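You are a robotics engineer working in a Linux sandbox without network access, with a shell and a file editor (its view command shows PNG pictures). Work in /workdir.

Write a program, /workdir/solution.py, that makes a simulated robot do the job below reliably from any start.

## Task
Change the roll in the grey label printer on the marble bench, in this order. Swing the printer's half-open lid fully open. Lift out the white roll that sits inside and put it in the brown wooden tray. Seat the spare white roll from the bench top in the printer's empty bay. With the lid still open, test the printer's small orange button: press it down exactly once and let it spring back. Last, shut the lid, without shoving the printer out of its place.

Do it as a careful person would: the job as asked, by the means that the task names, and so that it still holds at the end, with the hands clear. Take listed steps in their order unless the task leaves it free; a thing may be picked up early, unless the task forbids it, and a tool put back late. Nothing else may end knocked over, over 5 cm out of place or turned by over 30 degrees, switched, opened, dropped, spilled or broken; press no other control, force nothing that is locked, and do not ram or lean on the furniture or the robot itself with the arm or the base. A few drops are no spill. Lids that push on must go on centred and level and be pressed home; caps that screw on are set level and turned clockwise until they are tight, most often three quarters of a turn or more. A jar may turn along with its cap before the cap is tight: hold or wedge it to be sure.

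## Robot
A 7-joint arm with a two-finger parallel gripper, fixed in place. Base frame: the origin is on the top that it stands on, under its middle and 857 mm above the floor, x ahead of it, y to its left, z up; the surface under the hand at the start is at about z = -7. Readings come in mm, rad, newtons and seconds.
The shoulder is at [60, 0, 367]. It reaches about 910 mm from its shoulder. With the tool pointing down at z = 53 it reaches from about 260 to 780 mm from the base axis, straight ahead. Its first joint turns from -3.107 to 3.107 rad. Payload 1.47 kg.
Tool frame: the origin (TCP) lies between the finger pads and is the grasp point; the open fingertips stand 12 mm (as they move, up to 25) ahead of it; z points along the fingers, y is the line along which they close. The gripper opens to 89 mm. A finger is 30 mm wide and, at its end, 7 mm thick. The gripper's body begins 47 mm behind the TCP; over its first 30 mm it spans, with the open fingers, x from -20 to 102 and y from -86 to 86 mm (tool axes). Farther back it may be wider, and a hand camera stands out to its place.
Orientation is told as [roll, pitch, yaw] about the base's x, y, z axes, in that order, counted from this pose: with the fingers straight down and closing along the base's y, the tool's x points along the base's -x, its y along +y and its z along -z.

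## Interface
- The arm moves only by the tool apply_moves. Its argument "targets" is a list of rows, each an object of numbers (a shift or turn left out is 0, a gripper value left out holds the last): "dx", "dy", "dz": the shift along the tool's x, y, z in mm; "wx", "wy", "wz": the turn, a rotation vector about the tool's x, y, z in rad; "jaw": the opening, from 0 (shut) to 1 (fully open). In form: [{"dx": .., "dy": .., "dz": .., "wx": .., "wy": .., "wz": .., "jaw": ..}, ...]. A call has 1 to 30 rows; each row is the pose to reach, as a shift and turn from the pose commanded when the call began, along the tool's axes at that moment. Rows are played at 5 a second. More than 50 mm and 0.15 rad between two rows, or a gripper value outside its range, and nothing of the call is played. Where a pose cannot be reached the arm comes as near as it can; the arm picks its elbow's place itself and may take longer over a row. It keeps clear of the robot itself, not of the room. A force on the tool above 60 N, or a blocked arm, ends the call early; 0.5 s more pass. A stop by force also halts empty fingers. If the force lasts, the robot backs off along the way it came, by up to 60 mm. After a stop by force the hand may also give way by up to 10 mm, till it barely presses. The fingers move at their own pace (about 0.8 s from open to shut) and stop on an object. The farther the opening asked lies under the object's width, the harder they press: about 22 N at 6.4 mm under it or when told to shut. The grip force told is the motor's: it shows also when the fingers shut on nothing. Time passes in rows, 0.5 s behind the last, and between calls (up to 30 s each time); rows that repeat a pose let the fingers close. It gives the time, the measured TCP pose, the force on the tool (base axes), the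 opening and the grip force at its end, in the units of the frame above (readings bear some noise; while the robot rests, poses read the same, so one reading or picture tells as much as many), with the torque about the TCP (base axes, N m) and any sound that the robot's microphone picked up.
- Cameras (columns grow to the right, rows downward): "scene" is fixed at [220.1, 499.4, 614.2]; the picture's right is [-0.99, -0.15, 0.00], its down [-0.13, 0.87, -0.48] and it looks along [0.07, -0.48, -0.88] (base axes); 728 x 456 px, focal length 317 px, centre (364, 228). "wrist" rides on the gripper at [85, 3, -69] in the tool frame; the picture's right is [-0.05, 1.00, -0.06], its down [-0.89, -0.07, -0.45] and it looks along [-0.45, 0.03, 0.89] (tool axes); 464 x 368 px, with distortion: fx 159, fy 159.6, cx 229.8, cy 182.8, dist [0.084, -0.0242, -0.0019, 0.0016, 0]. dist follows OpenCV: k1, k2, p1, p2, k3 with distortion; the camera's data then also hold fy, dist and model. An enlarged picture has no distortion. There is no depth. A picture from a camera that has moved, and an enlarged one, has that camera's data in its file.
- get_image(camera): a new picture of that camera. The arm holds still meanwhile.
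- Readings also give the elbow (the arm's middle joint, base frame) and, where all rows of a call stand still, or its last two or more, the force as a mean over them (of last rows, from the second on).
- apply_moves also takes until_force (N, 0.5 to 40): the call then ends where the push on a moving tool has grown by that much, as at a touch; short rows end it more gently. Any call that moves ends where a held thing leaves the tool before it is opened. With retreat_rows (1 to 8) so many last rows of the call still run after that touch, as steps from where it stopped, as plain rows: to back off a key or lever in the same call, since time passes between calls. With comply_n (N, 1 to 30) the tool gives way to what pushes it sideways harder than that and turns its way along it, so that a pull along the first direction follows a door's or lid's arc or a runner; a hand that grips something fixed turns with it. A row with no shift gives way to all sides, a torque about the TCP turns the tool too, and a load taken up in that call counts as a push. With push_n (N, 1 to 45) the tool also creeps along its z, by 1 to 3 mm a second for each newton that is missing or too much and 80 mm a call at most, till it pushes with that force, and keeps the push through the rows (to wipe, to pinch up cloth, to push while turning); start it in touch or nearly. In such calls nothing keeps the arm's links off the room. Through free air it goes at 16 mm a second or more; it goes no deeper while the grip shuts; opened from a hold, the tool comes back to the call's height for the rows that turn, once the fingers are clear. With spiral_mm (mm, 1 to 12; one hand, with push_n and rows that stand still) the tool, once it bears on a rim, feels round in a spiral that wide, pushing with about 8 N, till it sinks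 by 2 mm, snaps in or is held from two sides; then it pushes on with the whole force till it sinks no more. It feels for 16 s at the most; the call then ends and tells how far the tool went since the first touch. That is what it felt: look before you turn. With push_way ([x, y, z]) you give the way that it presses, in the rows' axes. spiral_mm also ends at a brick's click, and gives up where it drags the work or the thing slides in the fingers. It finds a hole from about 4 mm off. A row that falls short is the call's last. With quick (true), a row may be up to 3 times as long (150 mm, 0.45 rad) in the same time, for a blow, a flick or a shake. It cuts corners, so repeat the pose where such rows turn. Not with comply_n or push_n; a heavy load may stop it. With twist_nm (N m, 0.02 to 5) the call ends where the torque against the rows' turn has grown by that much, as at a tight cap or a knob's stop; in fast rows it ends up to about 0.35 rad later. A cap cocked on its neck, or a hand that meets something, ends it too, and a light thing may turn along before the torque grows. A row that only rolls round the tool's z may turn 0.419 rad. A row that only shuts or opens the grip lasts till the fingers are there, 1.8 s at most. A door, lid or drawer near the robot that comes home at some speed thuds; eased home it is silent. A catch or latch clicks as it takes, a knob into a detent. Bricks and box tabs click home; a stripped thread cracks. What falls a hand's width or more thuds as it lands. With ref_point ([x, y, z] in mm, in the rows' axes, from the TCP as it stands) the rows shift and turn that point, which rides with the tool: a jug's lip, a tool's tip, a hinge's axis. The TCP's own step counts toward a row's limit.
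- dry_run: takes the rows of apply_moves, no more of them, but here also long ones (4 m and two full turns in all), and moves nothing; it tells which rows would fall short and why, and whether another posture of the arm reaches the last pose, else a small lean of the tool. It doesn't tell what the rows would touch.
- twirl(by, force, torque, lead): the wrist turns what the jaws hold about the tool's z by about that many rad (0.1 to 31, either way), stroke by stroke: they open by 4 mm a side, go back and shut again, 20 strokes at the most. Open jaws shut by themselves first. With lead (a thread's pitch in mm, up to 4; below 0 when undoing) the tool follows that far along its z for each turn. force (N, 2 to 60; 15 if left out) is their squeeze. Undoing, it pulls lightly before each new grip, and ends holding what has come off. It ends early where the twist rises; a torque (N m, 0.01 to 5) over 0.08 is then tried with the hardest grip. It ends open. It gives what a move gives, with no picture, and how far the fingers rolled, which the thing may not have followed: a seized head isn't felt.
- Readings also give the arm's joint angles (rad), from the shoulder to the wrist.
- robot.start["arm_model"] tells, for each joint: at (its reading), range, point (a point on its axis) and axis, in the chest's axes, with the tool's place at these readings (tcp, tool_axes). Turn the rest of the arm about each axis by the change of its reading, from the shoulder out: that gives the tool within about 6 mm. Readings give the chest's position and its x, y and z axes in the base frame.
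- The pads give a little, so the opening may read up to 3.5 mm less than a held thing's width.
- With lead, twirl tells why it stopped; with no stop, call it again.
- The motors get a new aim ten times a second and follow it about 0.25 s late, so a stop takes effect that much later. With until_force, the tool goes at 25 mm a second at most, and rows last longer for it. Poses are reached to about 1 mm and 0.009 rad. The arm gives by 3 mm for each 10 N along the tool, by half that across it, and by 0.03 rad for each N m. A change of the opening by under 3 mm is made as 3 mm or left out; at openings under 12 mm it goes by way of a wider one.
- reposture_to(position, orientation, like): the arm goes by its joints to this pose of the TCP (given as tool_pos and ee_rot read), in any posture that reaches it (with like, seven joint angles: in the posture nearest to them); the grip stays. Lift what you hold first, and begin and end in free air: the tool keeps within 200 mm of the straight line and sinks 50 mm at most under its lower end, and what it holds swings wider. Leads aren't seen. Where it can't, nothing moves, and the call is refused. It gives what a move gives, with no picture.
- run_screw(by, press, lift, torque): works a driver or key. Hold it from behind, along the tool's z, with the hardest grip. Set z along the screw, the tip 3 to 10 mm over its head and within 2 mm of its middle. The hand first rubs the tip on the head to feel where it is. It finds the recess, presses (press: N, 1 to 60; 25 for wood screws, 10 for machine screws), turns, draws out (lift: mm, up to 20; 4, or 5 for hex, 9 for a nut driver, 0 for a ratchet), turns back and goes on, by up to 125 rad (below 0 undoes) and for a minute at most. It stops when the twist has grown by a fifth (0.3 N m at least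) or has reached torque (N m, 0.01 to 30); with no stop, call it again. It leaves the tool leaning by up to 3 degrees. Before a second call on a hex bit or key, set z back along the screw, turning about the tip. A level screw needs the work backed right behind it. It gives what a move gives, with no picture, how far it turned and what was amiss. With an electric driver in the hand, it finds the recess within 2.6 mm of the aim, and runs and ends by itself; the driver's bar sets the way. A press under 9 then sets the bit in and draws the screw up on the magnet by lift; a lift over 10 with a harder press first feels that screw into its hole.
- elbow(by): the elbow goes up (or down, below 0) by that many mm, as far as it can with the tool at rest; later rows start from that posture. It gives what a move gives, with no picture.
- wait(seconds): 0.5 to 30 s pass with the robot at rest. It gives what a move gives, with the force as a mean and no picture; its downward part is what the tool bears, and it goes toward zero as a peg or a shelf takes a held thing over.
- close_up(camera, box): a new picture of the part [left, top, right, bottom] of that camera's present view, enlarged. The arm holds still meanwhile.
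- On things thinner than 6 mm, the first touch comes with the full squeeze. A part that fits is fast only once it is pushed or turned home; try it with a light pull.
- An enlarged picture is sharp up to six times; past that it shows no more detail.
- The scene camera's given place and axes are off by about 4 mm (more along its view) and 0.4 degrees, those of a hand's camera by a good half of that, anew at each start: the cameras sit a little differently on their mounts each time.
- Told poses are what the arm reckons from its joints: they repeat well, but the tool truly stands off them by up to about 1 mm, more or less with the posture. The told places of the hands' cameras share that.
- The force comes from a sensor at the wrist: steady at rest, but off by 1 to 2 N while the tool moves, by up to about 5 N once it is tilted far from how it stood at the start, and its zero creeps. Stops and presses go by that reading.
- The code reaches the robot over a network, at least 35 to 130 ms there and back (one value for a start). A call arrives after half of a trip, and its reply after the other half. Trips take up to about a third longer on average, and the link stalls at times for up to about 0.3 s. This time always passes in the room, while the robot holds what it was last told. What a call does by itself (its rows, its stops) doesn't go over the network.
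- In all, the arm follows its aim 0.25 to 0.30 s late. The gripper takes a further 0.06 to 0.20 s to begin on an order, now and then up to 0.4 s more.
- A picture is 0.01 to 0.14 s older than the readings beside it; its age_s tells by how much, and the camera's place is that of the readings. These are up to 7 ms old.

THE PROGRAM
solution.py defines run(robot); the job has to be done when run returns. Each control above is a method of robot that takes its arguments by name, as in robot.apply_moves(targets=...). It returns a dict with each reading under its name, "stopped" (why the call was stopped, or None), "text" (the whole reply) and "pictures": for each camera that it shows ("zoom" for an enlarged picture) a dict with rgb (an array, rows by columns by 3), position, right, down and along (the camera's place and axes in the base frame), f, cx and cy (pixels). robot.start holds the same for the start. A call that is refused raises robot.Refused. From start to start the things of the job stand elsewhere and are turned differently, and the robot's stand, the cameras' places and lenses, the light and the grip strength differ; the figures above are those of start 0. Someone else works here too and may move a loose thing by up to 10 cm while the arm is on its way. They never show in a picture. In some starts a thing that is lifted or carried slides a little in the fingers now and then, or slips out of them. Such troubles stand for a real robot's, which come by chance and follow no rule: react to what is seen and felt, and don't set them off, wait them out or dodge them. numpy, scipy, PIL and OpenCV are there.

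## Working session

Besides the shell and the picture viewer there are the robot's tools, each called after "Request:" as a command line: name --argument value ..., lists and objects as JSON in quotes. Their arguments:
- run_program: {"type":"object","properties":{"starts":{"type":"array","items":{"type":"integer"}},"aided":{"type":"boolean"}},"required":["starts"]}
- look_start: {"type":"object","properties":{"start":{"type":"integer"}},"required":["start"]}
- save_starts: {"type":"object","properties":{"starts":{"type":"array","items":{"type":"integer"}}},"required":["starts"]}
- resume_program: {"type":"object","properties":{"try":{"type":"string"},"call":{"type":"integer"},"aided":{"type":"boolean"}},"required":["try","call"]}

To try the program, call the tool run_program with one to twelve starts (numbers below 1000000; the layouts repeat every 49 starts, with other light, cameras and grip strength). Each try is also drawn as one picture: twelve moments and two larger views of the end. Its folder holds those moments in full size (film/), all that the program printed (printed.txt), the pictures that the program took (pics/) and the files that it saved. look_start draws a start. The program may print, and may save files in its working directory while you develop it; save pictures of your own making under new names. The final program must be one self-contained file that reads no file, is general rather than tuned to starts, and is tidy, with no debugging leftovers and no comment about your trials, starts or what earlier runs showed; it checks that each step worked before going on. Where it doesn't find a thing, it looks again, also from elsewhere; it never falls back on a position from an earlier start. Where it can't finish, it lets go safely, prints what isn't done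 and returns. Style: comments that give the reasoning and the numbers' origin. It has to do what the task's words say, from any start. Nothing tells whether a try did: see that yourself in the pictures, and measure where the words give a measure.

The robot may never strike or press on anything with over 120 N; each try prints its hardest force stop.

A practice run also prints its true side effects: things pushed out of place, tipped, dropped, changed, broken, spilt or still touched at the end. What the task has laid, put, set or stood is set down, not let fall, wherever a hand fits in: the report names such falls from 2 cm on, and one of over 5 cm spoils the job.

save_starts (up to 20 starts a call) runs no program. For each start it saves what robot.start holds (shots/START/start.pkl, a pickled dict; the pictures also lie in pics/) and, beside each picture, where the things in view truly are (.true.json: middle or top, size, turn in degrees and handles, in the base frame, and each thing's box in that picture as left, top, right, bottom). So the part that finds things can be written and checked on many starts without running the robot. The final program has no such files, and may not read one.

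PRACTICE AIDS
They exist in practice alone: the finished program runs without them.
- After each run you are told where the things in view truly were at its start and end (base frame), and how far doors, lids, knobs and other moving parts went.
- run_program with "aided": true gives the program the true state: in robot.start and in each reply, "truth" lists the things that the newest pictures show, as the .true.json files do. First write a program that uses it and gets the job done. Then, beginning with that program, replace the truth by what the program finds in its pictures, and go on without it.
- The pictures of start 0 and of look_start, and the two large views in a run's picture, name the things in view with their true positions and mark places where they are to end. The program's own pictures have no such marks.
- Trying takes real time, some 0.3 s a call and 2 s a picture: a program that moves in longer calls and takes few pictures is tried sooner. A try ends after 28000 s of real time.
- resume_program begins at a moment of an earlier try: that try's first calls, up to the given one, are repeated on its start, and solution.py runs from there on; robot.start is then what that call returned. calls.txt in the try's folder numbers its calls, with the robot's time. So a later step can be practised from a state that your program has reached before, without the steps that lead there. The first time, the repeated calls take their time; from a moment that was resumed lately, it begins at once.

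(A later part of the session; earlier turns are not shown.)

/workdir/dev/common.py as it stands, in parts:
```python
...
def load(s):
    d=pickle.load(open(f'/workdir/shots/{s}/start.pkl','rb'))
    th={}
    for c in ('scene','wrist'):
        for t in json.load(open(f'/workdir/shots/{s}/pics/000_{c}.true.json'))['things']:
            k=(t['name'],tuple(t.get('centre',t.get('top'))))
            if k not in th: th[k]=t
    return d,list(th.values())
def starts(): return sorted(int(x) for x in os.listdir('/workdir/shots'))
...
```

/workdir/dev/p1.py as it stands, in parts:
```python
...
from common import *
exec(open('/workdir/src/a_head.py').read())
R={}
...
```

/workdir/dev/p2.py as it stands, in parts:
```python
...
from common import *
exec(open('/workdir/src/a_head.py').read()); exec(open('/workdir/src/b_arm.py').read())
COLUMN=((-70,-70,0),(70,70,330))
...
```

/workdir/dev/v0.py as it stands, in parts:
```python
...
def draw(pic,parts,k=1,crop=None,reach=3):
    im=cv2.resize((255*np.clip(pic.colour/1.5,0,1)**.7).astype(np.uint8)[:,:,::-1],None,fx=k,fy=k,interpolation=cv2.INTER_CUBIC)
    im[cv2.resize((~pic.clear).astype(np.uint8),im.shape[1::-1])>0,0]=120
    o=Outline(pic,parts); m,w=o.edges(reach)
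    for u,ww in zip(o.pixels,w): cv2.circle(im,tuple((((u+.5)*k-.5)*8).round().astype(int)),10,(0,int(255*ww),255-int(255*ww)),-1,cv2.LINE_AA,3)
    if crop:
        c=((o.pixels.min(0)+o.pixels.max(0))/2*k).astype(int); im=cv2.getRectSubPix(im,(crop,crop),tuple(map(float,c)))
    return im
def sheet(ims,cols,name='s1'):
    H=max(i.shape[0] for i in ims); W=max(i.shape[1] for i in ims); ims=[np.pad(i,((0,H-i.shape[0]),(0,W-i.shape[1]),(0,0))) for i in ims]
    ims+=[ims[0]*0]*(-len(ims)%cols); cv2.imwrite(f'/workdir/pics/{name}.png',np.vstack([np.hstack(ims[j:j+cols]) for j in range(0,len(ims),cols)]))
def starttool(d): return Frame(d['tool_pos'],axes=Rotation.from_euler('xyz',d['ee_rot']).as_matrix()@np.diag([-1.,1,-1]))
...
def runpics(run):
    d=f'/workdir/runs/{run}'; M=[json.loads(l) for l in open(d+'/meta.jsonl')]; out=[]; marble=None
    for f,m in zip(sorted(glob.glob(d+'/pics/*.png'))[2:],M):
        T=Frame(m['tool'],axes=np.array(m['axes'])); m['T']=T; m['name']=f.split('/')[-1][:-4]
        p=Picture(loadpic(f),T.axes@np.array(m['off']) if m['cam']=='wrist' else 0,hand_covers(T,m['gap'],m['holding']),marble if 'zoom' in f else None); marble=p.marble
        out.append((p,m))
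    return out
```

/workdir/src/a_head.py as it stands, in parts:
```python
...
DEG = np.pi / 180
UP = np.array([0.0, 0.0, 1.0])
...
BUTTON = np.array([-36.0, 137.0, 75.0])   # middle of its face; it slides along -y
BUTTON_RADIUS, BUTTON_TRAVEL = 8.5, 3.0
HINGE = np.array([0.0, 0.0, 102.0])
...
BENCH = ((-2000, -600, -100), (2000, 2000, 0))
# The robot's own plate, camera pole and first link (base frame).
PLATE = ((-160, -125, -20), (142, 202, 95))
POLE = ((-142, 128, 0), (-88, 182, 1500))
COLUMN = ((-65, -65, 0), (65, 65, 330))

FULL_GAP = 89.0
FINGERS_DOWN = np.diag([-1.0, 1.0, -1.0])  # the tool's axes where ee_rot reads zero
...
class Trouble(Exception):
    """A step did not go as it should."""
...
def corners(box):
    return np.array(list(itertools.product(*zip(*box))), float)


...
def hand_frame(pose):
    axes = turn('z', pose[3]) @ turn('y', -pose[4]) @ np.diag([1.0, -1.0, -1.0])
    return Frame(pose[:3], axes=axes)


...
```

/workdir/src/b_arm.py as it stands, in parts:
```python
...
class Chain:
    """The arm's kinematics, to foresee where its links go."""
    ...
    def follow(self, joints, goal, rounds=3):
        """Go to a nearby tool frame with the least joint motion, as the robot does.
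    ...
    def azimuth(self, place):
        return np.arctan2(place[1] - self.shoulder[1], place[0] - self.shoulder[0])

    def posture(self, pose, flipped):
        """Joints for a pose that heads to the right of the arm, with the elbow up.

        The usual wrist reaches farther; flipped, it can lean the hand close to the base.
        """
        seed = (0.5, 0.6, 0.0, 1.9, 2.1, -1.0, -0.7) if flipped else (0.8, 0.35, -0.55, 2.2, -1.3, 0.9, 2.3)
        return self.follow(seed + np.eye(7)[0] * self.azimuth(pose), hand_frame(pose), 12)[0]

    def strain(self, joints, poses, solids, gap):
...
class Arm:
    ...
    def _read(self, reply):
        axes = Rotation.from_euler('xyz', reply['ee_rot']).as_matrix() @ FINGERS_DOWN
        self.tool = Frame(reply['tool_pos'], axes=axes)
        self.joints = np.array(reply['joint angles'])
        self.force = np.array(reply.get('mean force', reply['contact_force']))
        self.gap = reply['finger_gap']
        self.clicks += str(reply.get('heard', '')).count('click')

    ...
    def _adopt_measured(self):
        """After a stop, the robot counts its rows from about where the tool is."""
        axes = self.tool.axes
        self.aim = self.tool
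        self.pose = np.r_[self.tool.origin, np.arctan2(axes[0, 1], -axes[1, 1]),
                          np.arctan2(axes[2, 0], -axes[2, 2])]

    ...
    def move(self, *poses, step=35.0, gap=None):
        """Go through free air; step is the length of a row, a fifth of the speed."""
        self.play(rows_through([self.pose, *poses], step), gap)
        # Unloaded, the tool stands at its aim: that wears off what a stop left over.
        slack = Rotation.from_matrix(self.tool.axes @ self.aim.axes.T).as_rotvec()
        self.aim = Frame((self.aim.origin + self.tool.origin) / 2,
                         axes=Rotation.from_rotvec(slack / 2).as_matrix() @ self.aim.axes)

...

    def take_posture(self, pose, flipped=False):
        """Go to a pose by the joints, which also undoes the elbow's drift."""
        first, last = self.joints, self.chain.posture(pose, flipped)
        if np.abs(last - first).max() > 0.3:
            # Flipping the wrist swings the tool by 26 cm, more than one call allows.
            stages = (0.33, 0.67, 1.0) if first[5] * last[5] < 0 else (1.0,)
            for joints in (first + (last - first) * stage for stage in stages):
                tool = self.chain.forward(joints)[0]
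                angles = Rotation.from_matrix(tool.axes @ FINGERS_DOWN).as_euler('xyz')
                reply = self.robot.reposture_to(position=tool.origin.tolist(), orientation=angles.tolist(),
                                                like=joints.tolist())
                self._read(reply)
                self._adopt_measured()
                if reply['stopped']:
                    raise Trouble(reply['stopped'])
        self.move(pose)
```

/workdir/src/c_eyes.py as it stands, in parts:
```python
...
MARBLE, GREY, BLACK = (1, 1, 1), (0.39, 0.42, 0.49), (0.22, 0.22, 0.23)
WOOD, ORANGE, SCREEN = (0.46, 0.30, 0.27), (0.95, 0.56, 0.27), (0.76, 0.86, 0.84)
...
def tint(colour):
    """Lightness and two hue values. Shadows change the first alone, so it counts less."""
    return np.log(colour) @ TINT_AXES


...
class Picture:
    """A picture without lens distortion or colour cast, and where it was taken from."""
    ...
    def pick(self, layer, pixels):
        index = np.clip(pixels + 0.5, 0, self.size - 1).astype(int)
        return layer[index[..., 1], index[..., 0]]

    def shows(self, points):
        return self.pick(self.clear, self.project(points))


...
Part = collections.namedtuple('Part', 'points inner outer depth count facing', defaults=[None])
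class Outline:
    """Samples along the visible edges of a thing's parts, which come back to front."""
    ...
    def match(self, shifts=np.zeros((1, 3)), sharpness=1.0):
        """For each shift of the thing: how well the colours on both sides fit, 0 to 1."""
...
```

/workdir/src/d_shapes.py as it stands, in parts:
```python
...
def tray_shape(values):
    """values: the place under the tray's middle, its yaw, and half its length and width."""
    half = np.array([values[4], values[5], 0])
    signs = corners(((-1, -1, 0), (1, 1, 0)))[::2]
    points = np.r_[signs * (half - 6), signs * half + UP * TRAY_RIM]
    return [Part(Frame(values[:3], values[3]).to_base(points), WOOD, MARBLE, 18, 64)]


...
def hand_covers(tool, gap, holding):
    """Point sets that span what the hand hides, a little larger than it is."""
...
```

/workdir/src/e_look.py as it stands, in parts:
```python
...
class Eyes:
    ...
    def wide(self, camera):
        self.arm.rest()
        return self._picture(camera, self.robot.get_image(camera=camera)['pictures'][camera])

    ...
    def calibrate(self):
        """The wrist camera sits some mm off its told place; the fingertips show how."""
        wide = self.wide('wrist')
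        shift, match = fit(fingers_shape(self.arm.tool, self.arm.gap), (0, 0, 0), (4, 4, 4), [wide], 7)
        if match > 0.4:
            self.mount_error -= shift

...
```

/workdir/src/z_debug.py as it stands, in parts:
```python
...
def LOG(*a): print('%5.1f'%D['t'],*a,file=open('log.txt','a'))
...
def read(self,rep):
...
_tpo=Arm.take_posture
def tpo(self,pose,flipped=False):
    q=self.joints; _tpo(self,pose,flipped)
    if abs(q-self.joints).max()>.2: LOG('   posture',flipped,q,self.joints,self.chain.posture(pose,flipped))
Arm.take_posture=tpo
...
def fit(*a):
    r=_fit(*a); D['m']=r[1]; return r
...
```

View /workdir/pics/s1.png

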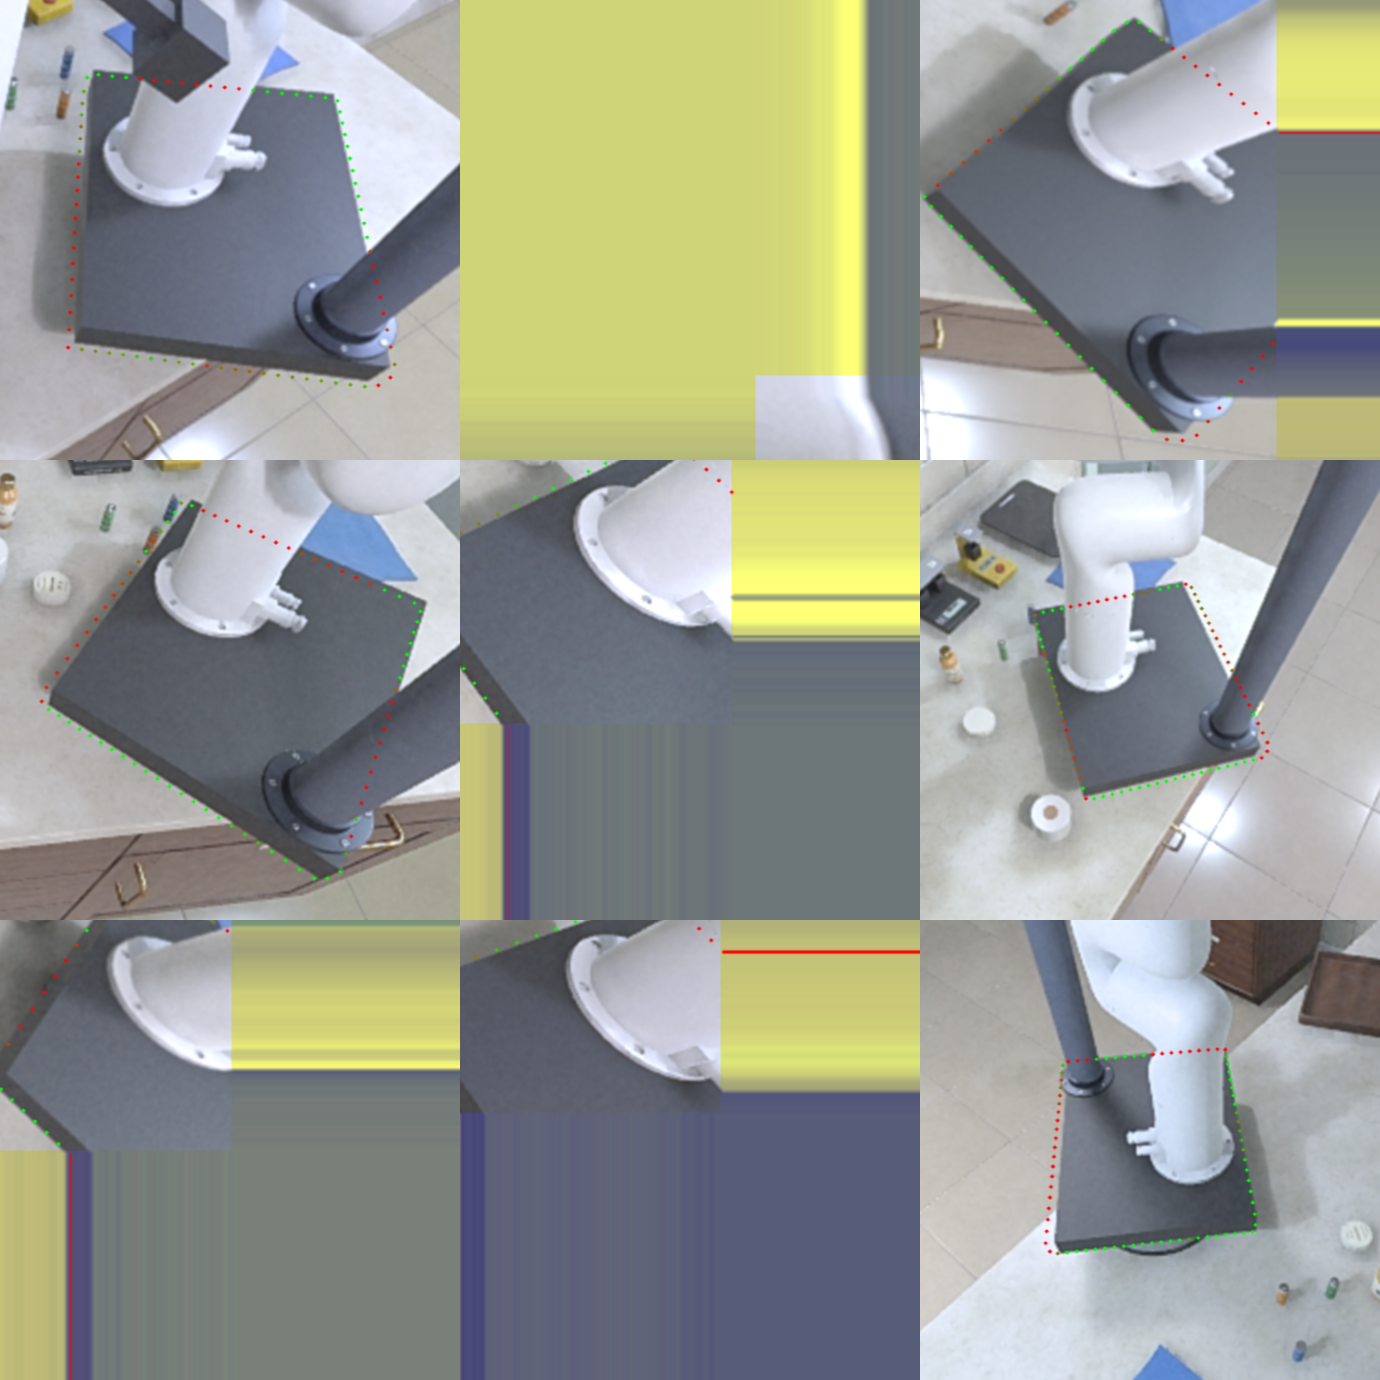

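```bash
cd /workdir/dev && cat > r3.py <<'E'
from v0 import *
def shape(v): return [Part(corners((v[:3],v[3:])),(0.25,.26,.29),MARBLE,6,120)]
for s in starts():
    d,th=load(s); ch=Chain(d)
    p=Picture(d['pictures']['scene'],0,hand_covers(starttool(d),89,False))
    v=np.array([-140,-125,75,135,205,100.])
    if p.shows(np.array([[140,190,90],[140,-110,90],[-150,190,90],[-150,-110,90]])).sum()>=2:
        for r in (20,8): v,m=fit(shape,v,[20,20,0,20,20,0],[p],r)
    else: v=None
    print(s,ch.points[0],ch.points[1],d['chest position'],v)
E
python3 r3.py
```

```text
0 [ 59.8  -0.1 367. ] [ 59.8  -0.1 367. ] [-0.2, -0.1, 367.0] [-140.5  -137.59   75.    134.5   214.14  100.  ]
1 [ 60.    0.2 367. ] [ 60.    0.2 367. ] [-0.0, 0.2, 367.0] [-142.64 -150.89   75.    135.86  209.98  100.  ]
2 [ 60.2  -0.1 367.1] [ 60.2  -0.1 367.1] [0.2, -0.1, 367.1] [-134.9  -119.3    75.    147.99  228.29  100.  ]
3 [ 60.   -0.1 367. ] [ 60.   -0.1 367. ] [-0.0, -0.1, 367.0] [-135.73 -131.37   75.    140.06  220.91  100.  ]
4 [ 59.9  -0.1 367.1] [ 59.9  -0.1 367.1] [-0.1, -0.1, 367.1] None
5 [ 59.8   0.1 366.8] [ 59.8   0.1 366.8] [-0.2, 0.1, 366.8] [-145.77 -140.95   75.    133.29  216.64  100.  ]
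6 [ 60.    0.1 367. ] [ 60.    0.1 367. ] [0.0, 0.1, 367.0] [-140.   -136.03   75.    140.04  216.98  100.  ]
7 [ 60.   -0.2 367.3] [ 60.   -0.2 367.3] [0.0, -0.2, 367.3] [-132.93 -127.73   75.    140.55  220.32  100.  ]
8 [ 60.   -0.1 366.9] [ 60.   -0.1 366.9] [0.0, -0.1, 366.9] [-140.   -129.97   75.    137.22  222.97  100.  ]
9 [ 60.   -0.1 366.8] [ 60.   -0.1 366.8] [0.0, -0.1, 366.8] None
10 [ 59.9  -0.1 366.9] [ 59.9  -0.1 366.9] [-0.1, -0.1, 366.9] [-131.97 -136.92   75.    142.61  213.42  100.  ]
11 [ 59.8   0.  367. ] [ 59.8   0.  367. ] [-0.2, 0.0, 367.0] [-140.   -121.84   75.    137.99  227.    100.  ]
12 [ 60.1   0.  367. ] [ 60.1   0.  367. ] [0.1, -0.0, 367.0] [-135.64 -121.38   75.    137.7   229.24  100.  ]
13 [ 60.   -0.3 367. ] [ 60.   -0.3 367. ] [0.0, -0.3, 367.0] [-140.   -129.13   75.    140.91  218.35  100.  ]
14 [ 60.   0. 367.] [ 60.   0. 367.] [0.0, -0.0, 367.0] None
15 [ 60.2   0.1 367. ] [ 60.2   0.1 367. ] [0.2, 0.1, 367.0] [-140.   -133.22   75.    135.36  218.76  100.  ]
16 [ 60.   -0.2 366.9] [ 60.   -0.2 366.9] [0.0, -0.2, 366.9] [-140.   -126.71   75.    143.14  222.36  100.  ]
17 [ 60.    0.1 366.9] [ 60.    0.1 366.9] [0.0, 0.1, 366.9] [-140.   -139.23   75.    139.33  213.36  100.  ]
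18 [ 60.1   0.2 367.1] [ 60.1   0.2 367.1] [0.1, 0.2, 367.1] [-140.   -133.74   75.    136.83  219.8   100.  ]
19 [ 60.    0.  366.9] [ 60.    0.  366.9] [-0.0, 0.0, 366.9] [-140.   -134.24   75.    137.73  218.56  100.  ]
20 [ 60.2   0.1 367.1] [ 60.2   0.1 367.1] [0.2, 0.1, 367.1] [-130.15 -132.27   75.    142.81  220.08  100.  ]
21 [ 59.8  -0.1 367. ] [ 59.8  -0.1 367. ] [-0.2, -0.1, 367.0] [-140.   -134.8    75.    143.27  218.58  100.  ]
22 [ 60.1   0.  367. ] [ 60.1   0.  367. ] [0.1, 0.0, 367.0] [-140.   -130.81   75.    149.33  222.65  100.  ]
23 [ 60.1   0.  366.9] [ 60.1   0.  366.9] [0.1, -0.0, 366.9] [-139.82 -121.96   75.    147.94  225.29  100.  ]
24 [ 60.1  -0.1 367. ] [ 60.1  -0.1 367. ] [0.1, -0.1, 367.0] [-144.04 -141.53   75.    135.62  216.12  100.  ]
25 [ 59.9   0.1 366.9] [ 59.9   0.1 366.9] [-0.1, 0.1, 366.9] [-139.57 -139.2    75.    145.67  214.91  100.  ]
26 [ 59.9   0.1 366.9] [ 59.9   0.1 366.9] [-0.1, 0.1, 366.9] [-140.31 -126.8    75.    134.01  225.21  100.  ]
27 [ 60.1   0.  367.1] [ 60.1   0.  367.1] [0.1, 0.0, 367.1] [-131.99 -128.82   75.    141.57  222.33  100.  ]
28 [ 59.9   0.1 367.1] [ 59.9   0.1 367.1] [-0.1, 0.1, 367.1] [-140.   -124.48   75.    144.62  224.83  100.  ]
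29 [ 60.1   0.  367. ] [ 60.1   0.  367. ] [0.1, 0.0, 367.0] [-146.51 -119.72   75.    128.49  201.48  100.  ]
30 [ 60.   -0.1 367. ] [ 60.   -0.1 367. ] [-0.0, -0.1, 367.0] [-141.74 -136.58   75.    137.38  216.38  100.  ]
31 [ 59.9  -0.1 366.9] [ 59.9  -0.1 366.9] [-0.1, -0.1, 366.9] [-129.68 -127.63   75.    140.35  220.92  100.  ]
32 [ 60.    0.1 367. ] [ 60.    0.1 367. ] [0.0, 0.1, 367.0] [-142.94 -130.58   75.    135.71  205.    100.  ]
33 [ 60.    0.1 367.1] [ 60.    0.1 367.1] [0.0, 0.1, 367.1] [-142.87 -136.49   75.    134.63  216.49  100.  ]
34 [ 60.1   0.1 367.1] [ 60.1   0.1 367.1] [0.1, 0.1, 367.1] [-127.27 -120.02   75.    145.64  222.77  100.  ]
35 [ 60.    0.  366.9] [ 60.    0.  366.9] [-0.0, 0.0, 366.9] [-140.   -125.94   75.    136.74  219.47  100.  ]
36 [ 59.9   0.  367.2] [ 59.9   0.  367.2] [-0.1, 0.0, 367.2] [-130.88 -131.05   75.    140.88  220.15  100.  ]
37 [ 60.1   0.  367.1] [ 60.1   0.  367.1] [0.1, 0.0, 367.1] [-134.28 -125.33   75.    139.66  224.8   100.  ]
38 [ 59.8   0.1 366.9] [ 59.8   0.1 366.9] [-0.2, 0.1, 366.9] [-137.11 -141.7    75.    140.27  219.22  100.  ]
```

```bash
cd /workdir && cp -r src dev/src_v1 && python3 - <<'E'
import re
def sub(f,a,b):
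    s=open(f).read(); assert s.count(a)==1,(f,a,s.count(a)); open(f,'w').write(s.replace(a,b))
f='src/a_head.py'
sub(f,"BUTTON_RADIUS, BUTTON_TRAVEL = 8.5, 3.0","BUTTON_RADIUS = 8.5")
sub(f,"""# The robot's own plate, camera pole and first link (base frame).
PLATE = ((-160, -125, -20), (142, 202, 95))
POLE = ((-142, 128, 0), (-88, 182, 1500))
COLUMN = ((-65, -65, 0), (65, 65, 330))
""","""# The robot's own stand and first link (base frame), as the scene camera shows them.
PLATE = ((-140, -132, 75), (140, 220, 100))
POLE = ((-142, 128, 100), (-70, 200, 1500))
COLUMN = ((-5, -65, 100), (125, 65, 330))
""")
f='src/b_arm.py'
sub(f,'''    def posture(self, pose, flipped):
        """Joints for a pose that heads to the right of the arm, with the elbow up.

        The usual wrist reaches farther; flipped, it can lean the hand close to the base.
        """
        seed = (0.5, 0.6, 0.0, 1.9, 2.1, -1.0, -0.7) if flipped else (0.8, 0.35, -0.55, 2.2, -1.3, 0.9, 2.3)
        return self.follow(seed + np.eye(7)[0] * self.azimuth(pose), hand_frame(pose), 12)[0]
''','''    def posture(self, pose):
        """Joints for a pose that heads to the right of the arm, with the elbow up."""
        seed = np.array([0.8 + self.azimuth(pose), 0.35, -0.55, 2.2, -1.3, 0.9, 2.3])
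        return self.follow(seed, hand_frame(pose), 12)[0]
''')
s=open(f).read(); i=s.index('    def take_posture')
s=s[:i]+'''    def take_posture(self, pose):
        """Go to a pose by the joints, which also undoes the elbow's drift."""
        joints = self.chain.posture(pose)
        if np.abs(joints - self.joints).max() > 0.3:
            angles = Rotation.from_matrix(hand_frame(pose).axes @ FINGERS_DOWN).as_euler('xyz')
            reply = self.robot.reposture_to(position=pose[:3].tolist(), orientation=angles.tolist(),
                                            like=joints.tolist())
            self._read(reply)
            self._adopt_measured()
            if reply['stopped']:
                raise Trouble(reply['stopped'])
        self.move(pose)
'''
open(f,'w').write(s)
sub('src/e_look.py',"""        wide = self.wide('wrist')
        shift""","""        wide = self.wide('wrist')
        wide.covers = []
        shift""")
sub('src/z_debug.py',"""def tpo(self,pose,flipped=False):
    q=self.joints; _tpo(self,pose,flipped)
    if abs(q-self.joints).max()>.2: LOG('   posture',flipped,q,self.joints,self.chain.posture(pose,flipped))""","""def tpo(self,pose):
    q=self.joints; _tpo(self,pose)
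    if abs(q-self.joints).max()>.2: LOG('   posture',q,self.joints)""")
E
cd dev; cat > r4.py <<'E'
from v0 import *
import collections
S=collections.defaultdict(list)
for s in starts():
    d,th=load(s)
    for t in th:
        if 'size' in t: S[t['name'],'top' in t].append(t['size'])
for k,v in S.items(): print(k,len(v),np.min(v,0),np.max(v,0))
for run in ('009_start19','009_start32'):
    for p,m in runpics(run): print(run,m['name'],m['tag'],m['holding'])
E
python3 r4.py
```

```text
('label roll', False) 78 [60. 60. 50.] [60. 60. 50.]
('amenity tray', True) 39 [218. 135.] [255. 158.]
('toothpaste tube', False) 83 [ 37.  25. 105.] [ 43.  29. 122.]
('hand cream tube', False) 44 [ 37.  25. 105.] [ 42.  28. 121.]
('label printer', False) 12 [120. 190. 100.] [120. 190. 100.]
('wrapped jasmine soap', False) 12 [51. 51. 17.] [58. 58. 19.]
('amenity tray', False) 4 [240. 159.  23.] [262. 179.  27.]
('mini lotion bottle', False) 14 [29. 29. 76.] [33. 33. 88.]
('sun cream tube', False) 9 [ 37.  25. 105.] [ 42.  28. 119.]
('mini shampoo bottle', False) 15 [29. 29. 77.] [33. 33. 88.]
('rechargeable battery', False) 5 [14. 14. 50.] [14. 14. 50.]
('label printer plug', False) 8 [36. 40. 43.] [36. 40. 43.]
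('toothbrush charger plug', False) 1 [36. 40. 43.] [36. 40. 43.]
('battery charger', False) 1 [100. 110.  72.] [100. 110.  72.]
('label printer bay', True) 3 [100.  90.] [100.  90.]
('battery charger plug', False) 4 [36. 40. 43.] [36. 40. 43.]
009_start19 002_scene printer_shape False
009_start19 003_zoom printer_shape False
009_start19 011_wrist printer_shape False
009_start19 015_wrist printer_shape False
009_start19 017_zoom printer_shape False
009_start19 039_wrist printer_shape False
009_start19 040_zoom printer_shape False
009_start19 046_wrist standing_roll_shape False
009_start19 047_zoom standing_roll_shape False
009_start19 059_scene tray_shape True
009_start19 060_zoom tray_shape True
009_start19 069_wrist tray_shape True
009_start19 070_zoom tray_shape True
009_start19 078_wrist standing_roll_shape False
009_start19 079_zoom standing_roll_shape False
009_start19 087_scene standing_roll_shape False
009_start19 088_zoom standing_roll_shape False
009_start19 093_wrist standing_roll_shape False
009_start19 096_scene standing_roll_shape False
009_start19 099_scene standing_roll_shape False
009_start19 103_wrist standing_roll_shape False
009_start19 105_scene standing_roll_shape False
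009_start32 002_scene printer_shape False
009_start32 003_zoom printer_shape False
009_start32 010_wrist printer_shape False
009_start32 015_wrist printer_shape False
009_start32 016_zoom printer_shape False
009_start32 038_wrist printer_shape False
009_start32 039_zoom printer_shape False
009_start32 045_wrist standing_roll_shape False
009_start32 046_zoom standing_roll_shape False
009_start32 057_scene tray_shape True
009_start32 058_zoom tray_shape True
009_start32 066_wrist tray_shape True
009_start32 067_zoom tray_shape True
009_start32 077_wrist tray_shape True
009_start32 080_wrist tray_shape True
009_start32 082_scene tray_shape True
009_start32 085_scene tray_shape True
009_start32 091_wrist tray_shape True
009_start32 093_scene tray_shape True
```

```bash
cd /workdir/dev; cat > r5.py <<'E'
from v0 import *
ims=[]
for run in ('009_start19','009_start32'):
    for p,m in runpics(run):
        if m['tag']=='tray_shape' and m['name'] in ('069_wrist','070_zoom','066_wrist','067_zoom','060_zoom','058_zoom'):
            s=int(run.split('start')[1]); d,th=load(s); t=[t for t in th if t['name']=='amenity tray' and 'top' in t][0]
            v=np.r_[np.array(t['top'])-6*UP,t['yaw']*DEG,np.array(t['size'][:2])/2+12]
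            o=Outline(p,tray_shape(v)); ins=p.pick(p.tint,o.pixels-o.normals*(6*o.scale)[:,None]); ok=p.pick(p.clear,o.pixels)
            print(m['name'],o.match(sharpness=3),o.match(),ok.sum(),np.percentile(ins[ok],[20,50,80],axis=0).T.ravel(),tint(WOOD))
            im=draw(p,tray_shape(v)); ims.append(cv2.resize(im,None,fx=460/im.shape[1],fy=460/im.shape[1]))
sheet(ims,3)
E
python3 r5.py
```

```text
060_zoom [0.93] [0.89] 64 [-1.34 -1.11 -0.97  1.15  1.25  1.41  0.46  0.57  0.61] [-1.1   1.07  0.64]
069_wrist [0.66] [0.54] 35 [-1.28 -1.08 -0.89  0.44  0.7   0.89  0.5   0.57  0.67] [-1.1   1.07  0.64]
070_zoom [0.68] [0.53] 35 [-1.3  -1.11 -0.92  0.54  0.83  1.15  0.38  0.52  0.6 ] [-1.1   1.07  0.64]
058_zoom [0.28] [0.92] 64 [-1.67 -1.02 -0.41  0.16  0.49  1.19 -0.04  0.29  0.6 ] [-1.1   1.07  0.64]
066_wrist [0.7] [0.56] 40 [-1.48 -1.3  -0.74  0.42  0.76  1.17  0.48  0.58  0.72] [-1.1   1.07  0.64]
067_zoom [0.61] [0.38] 42 [-1.42 -1.23 -0.68  0.2   0.58  0.93  0.39  0.44  0.54] [-1.1   1.07  0.64]
```

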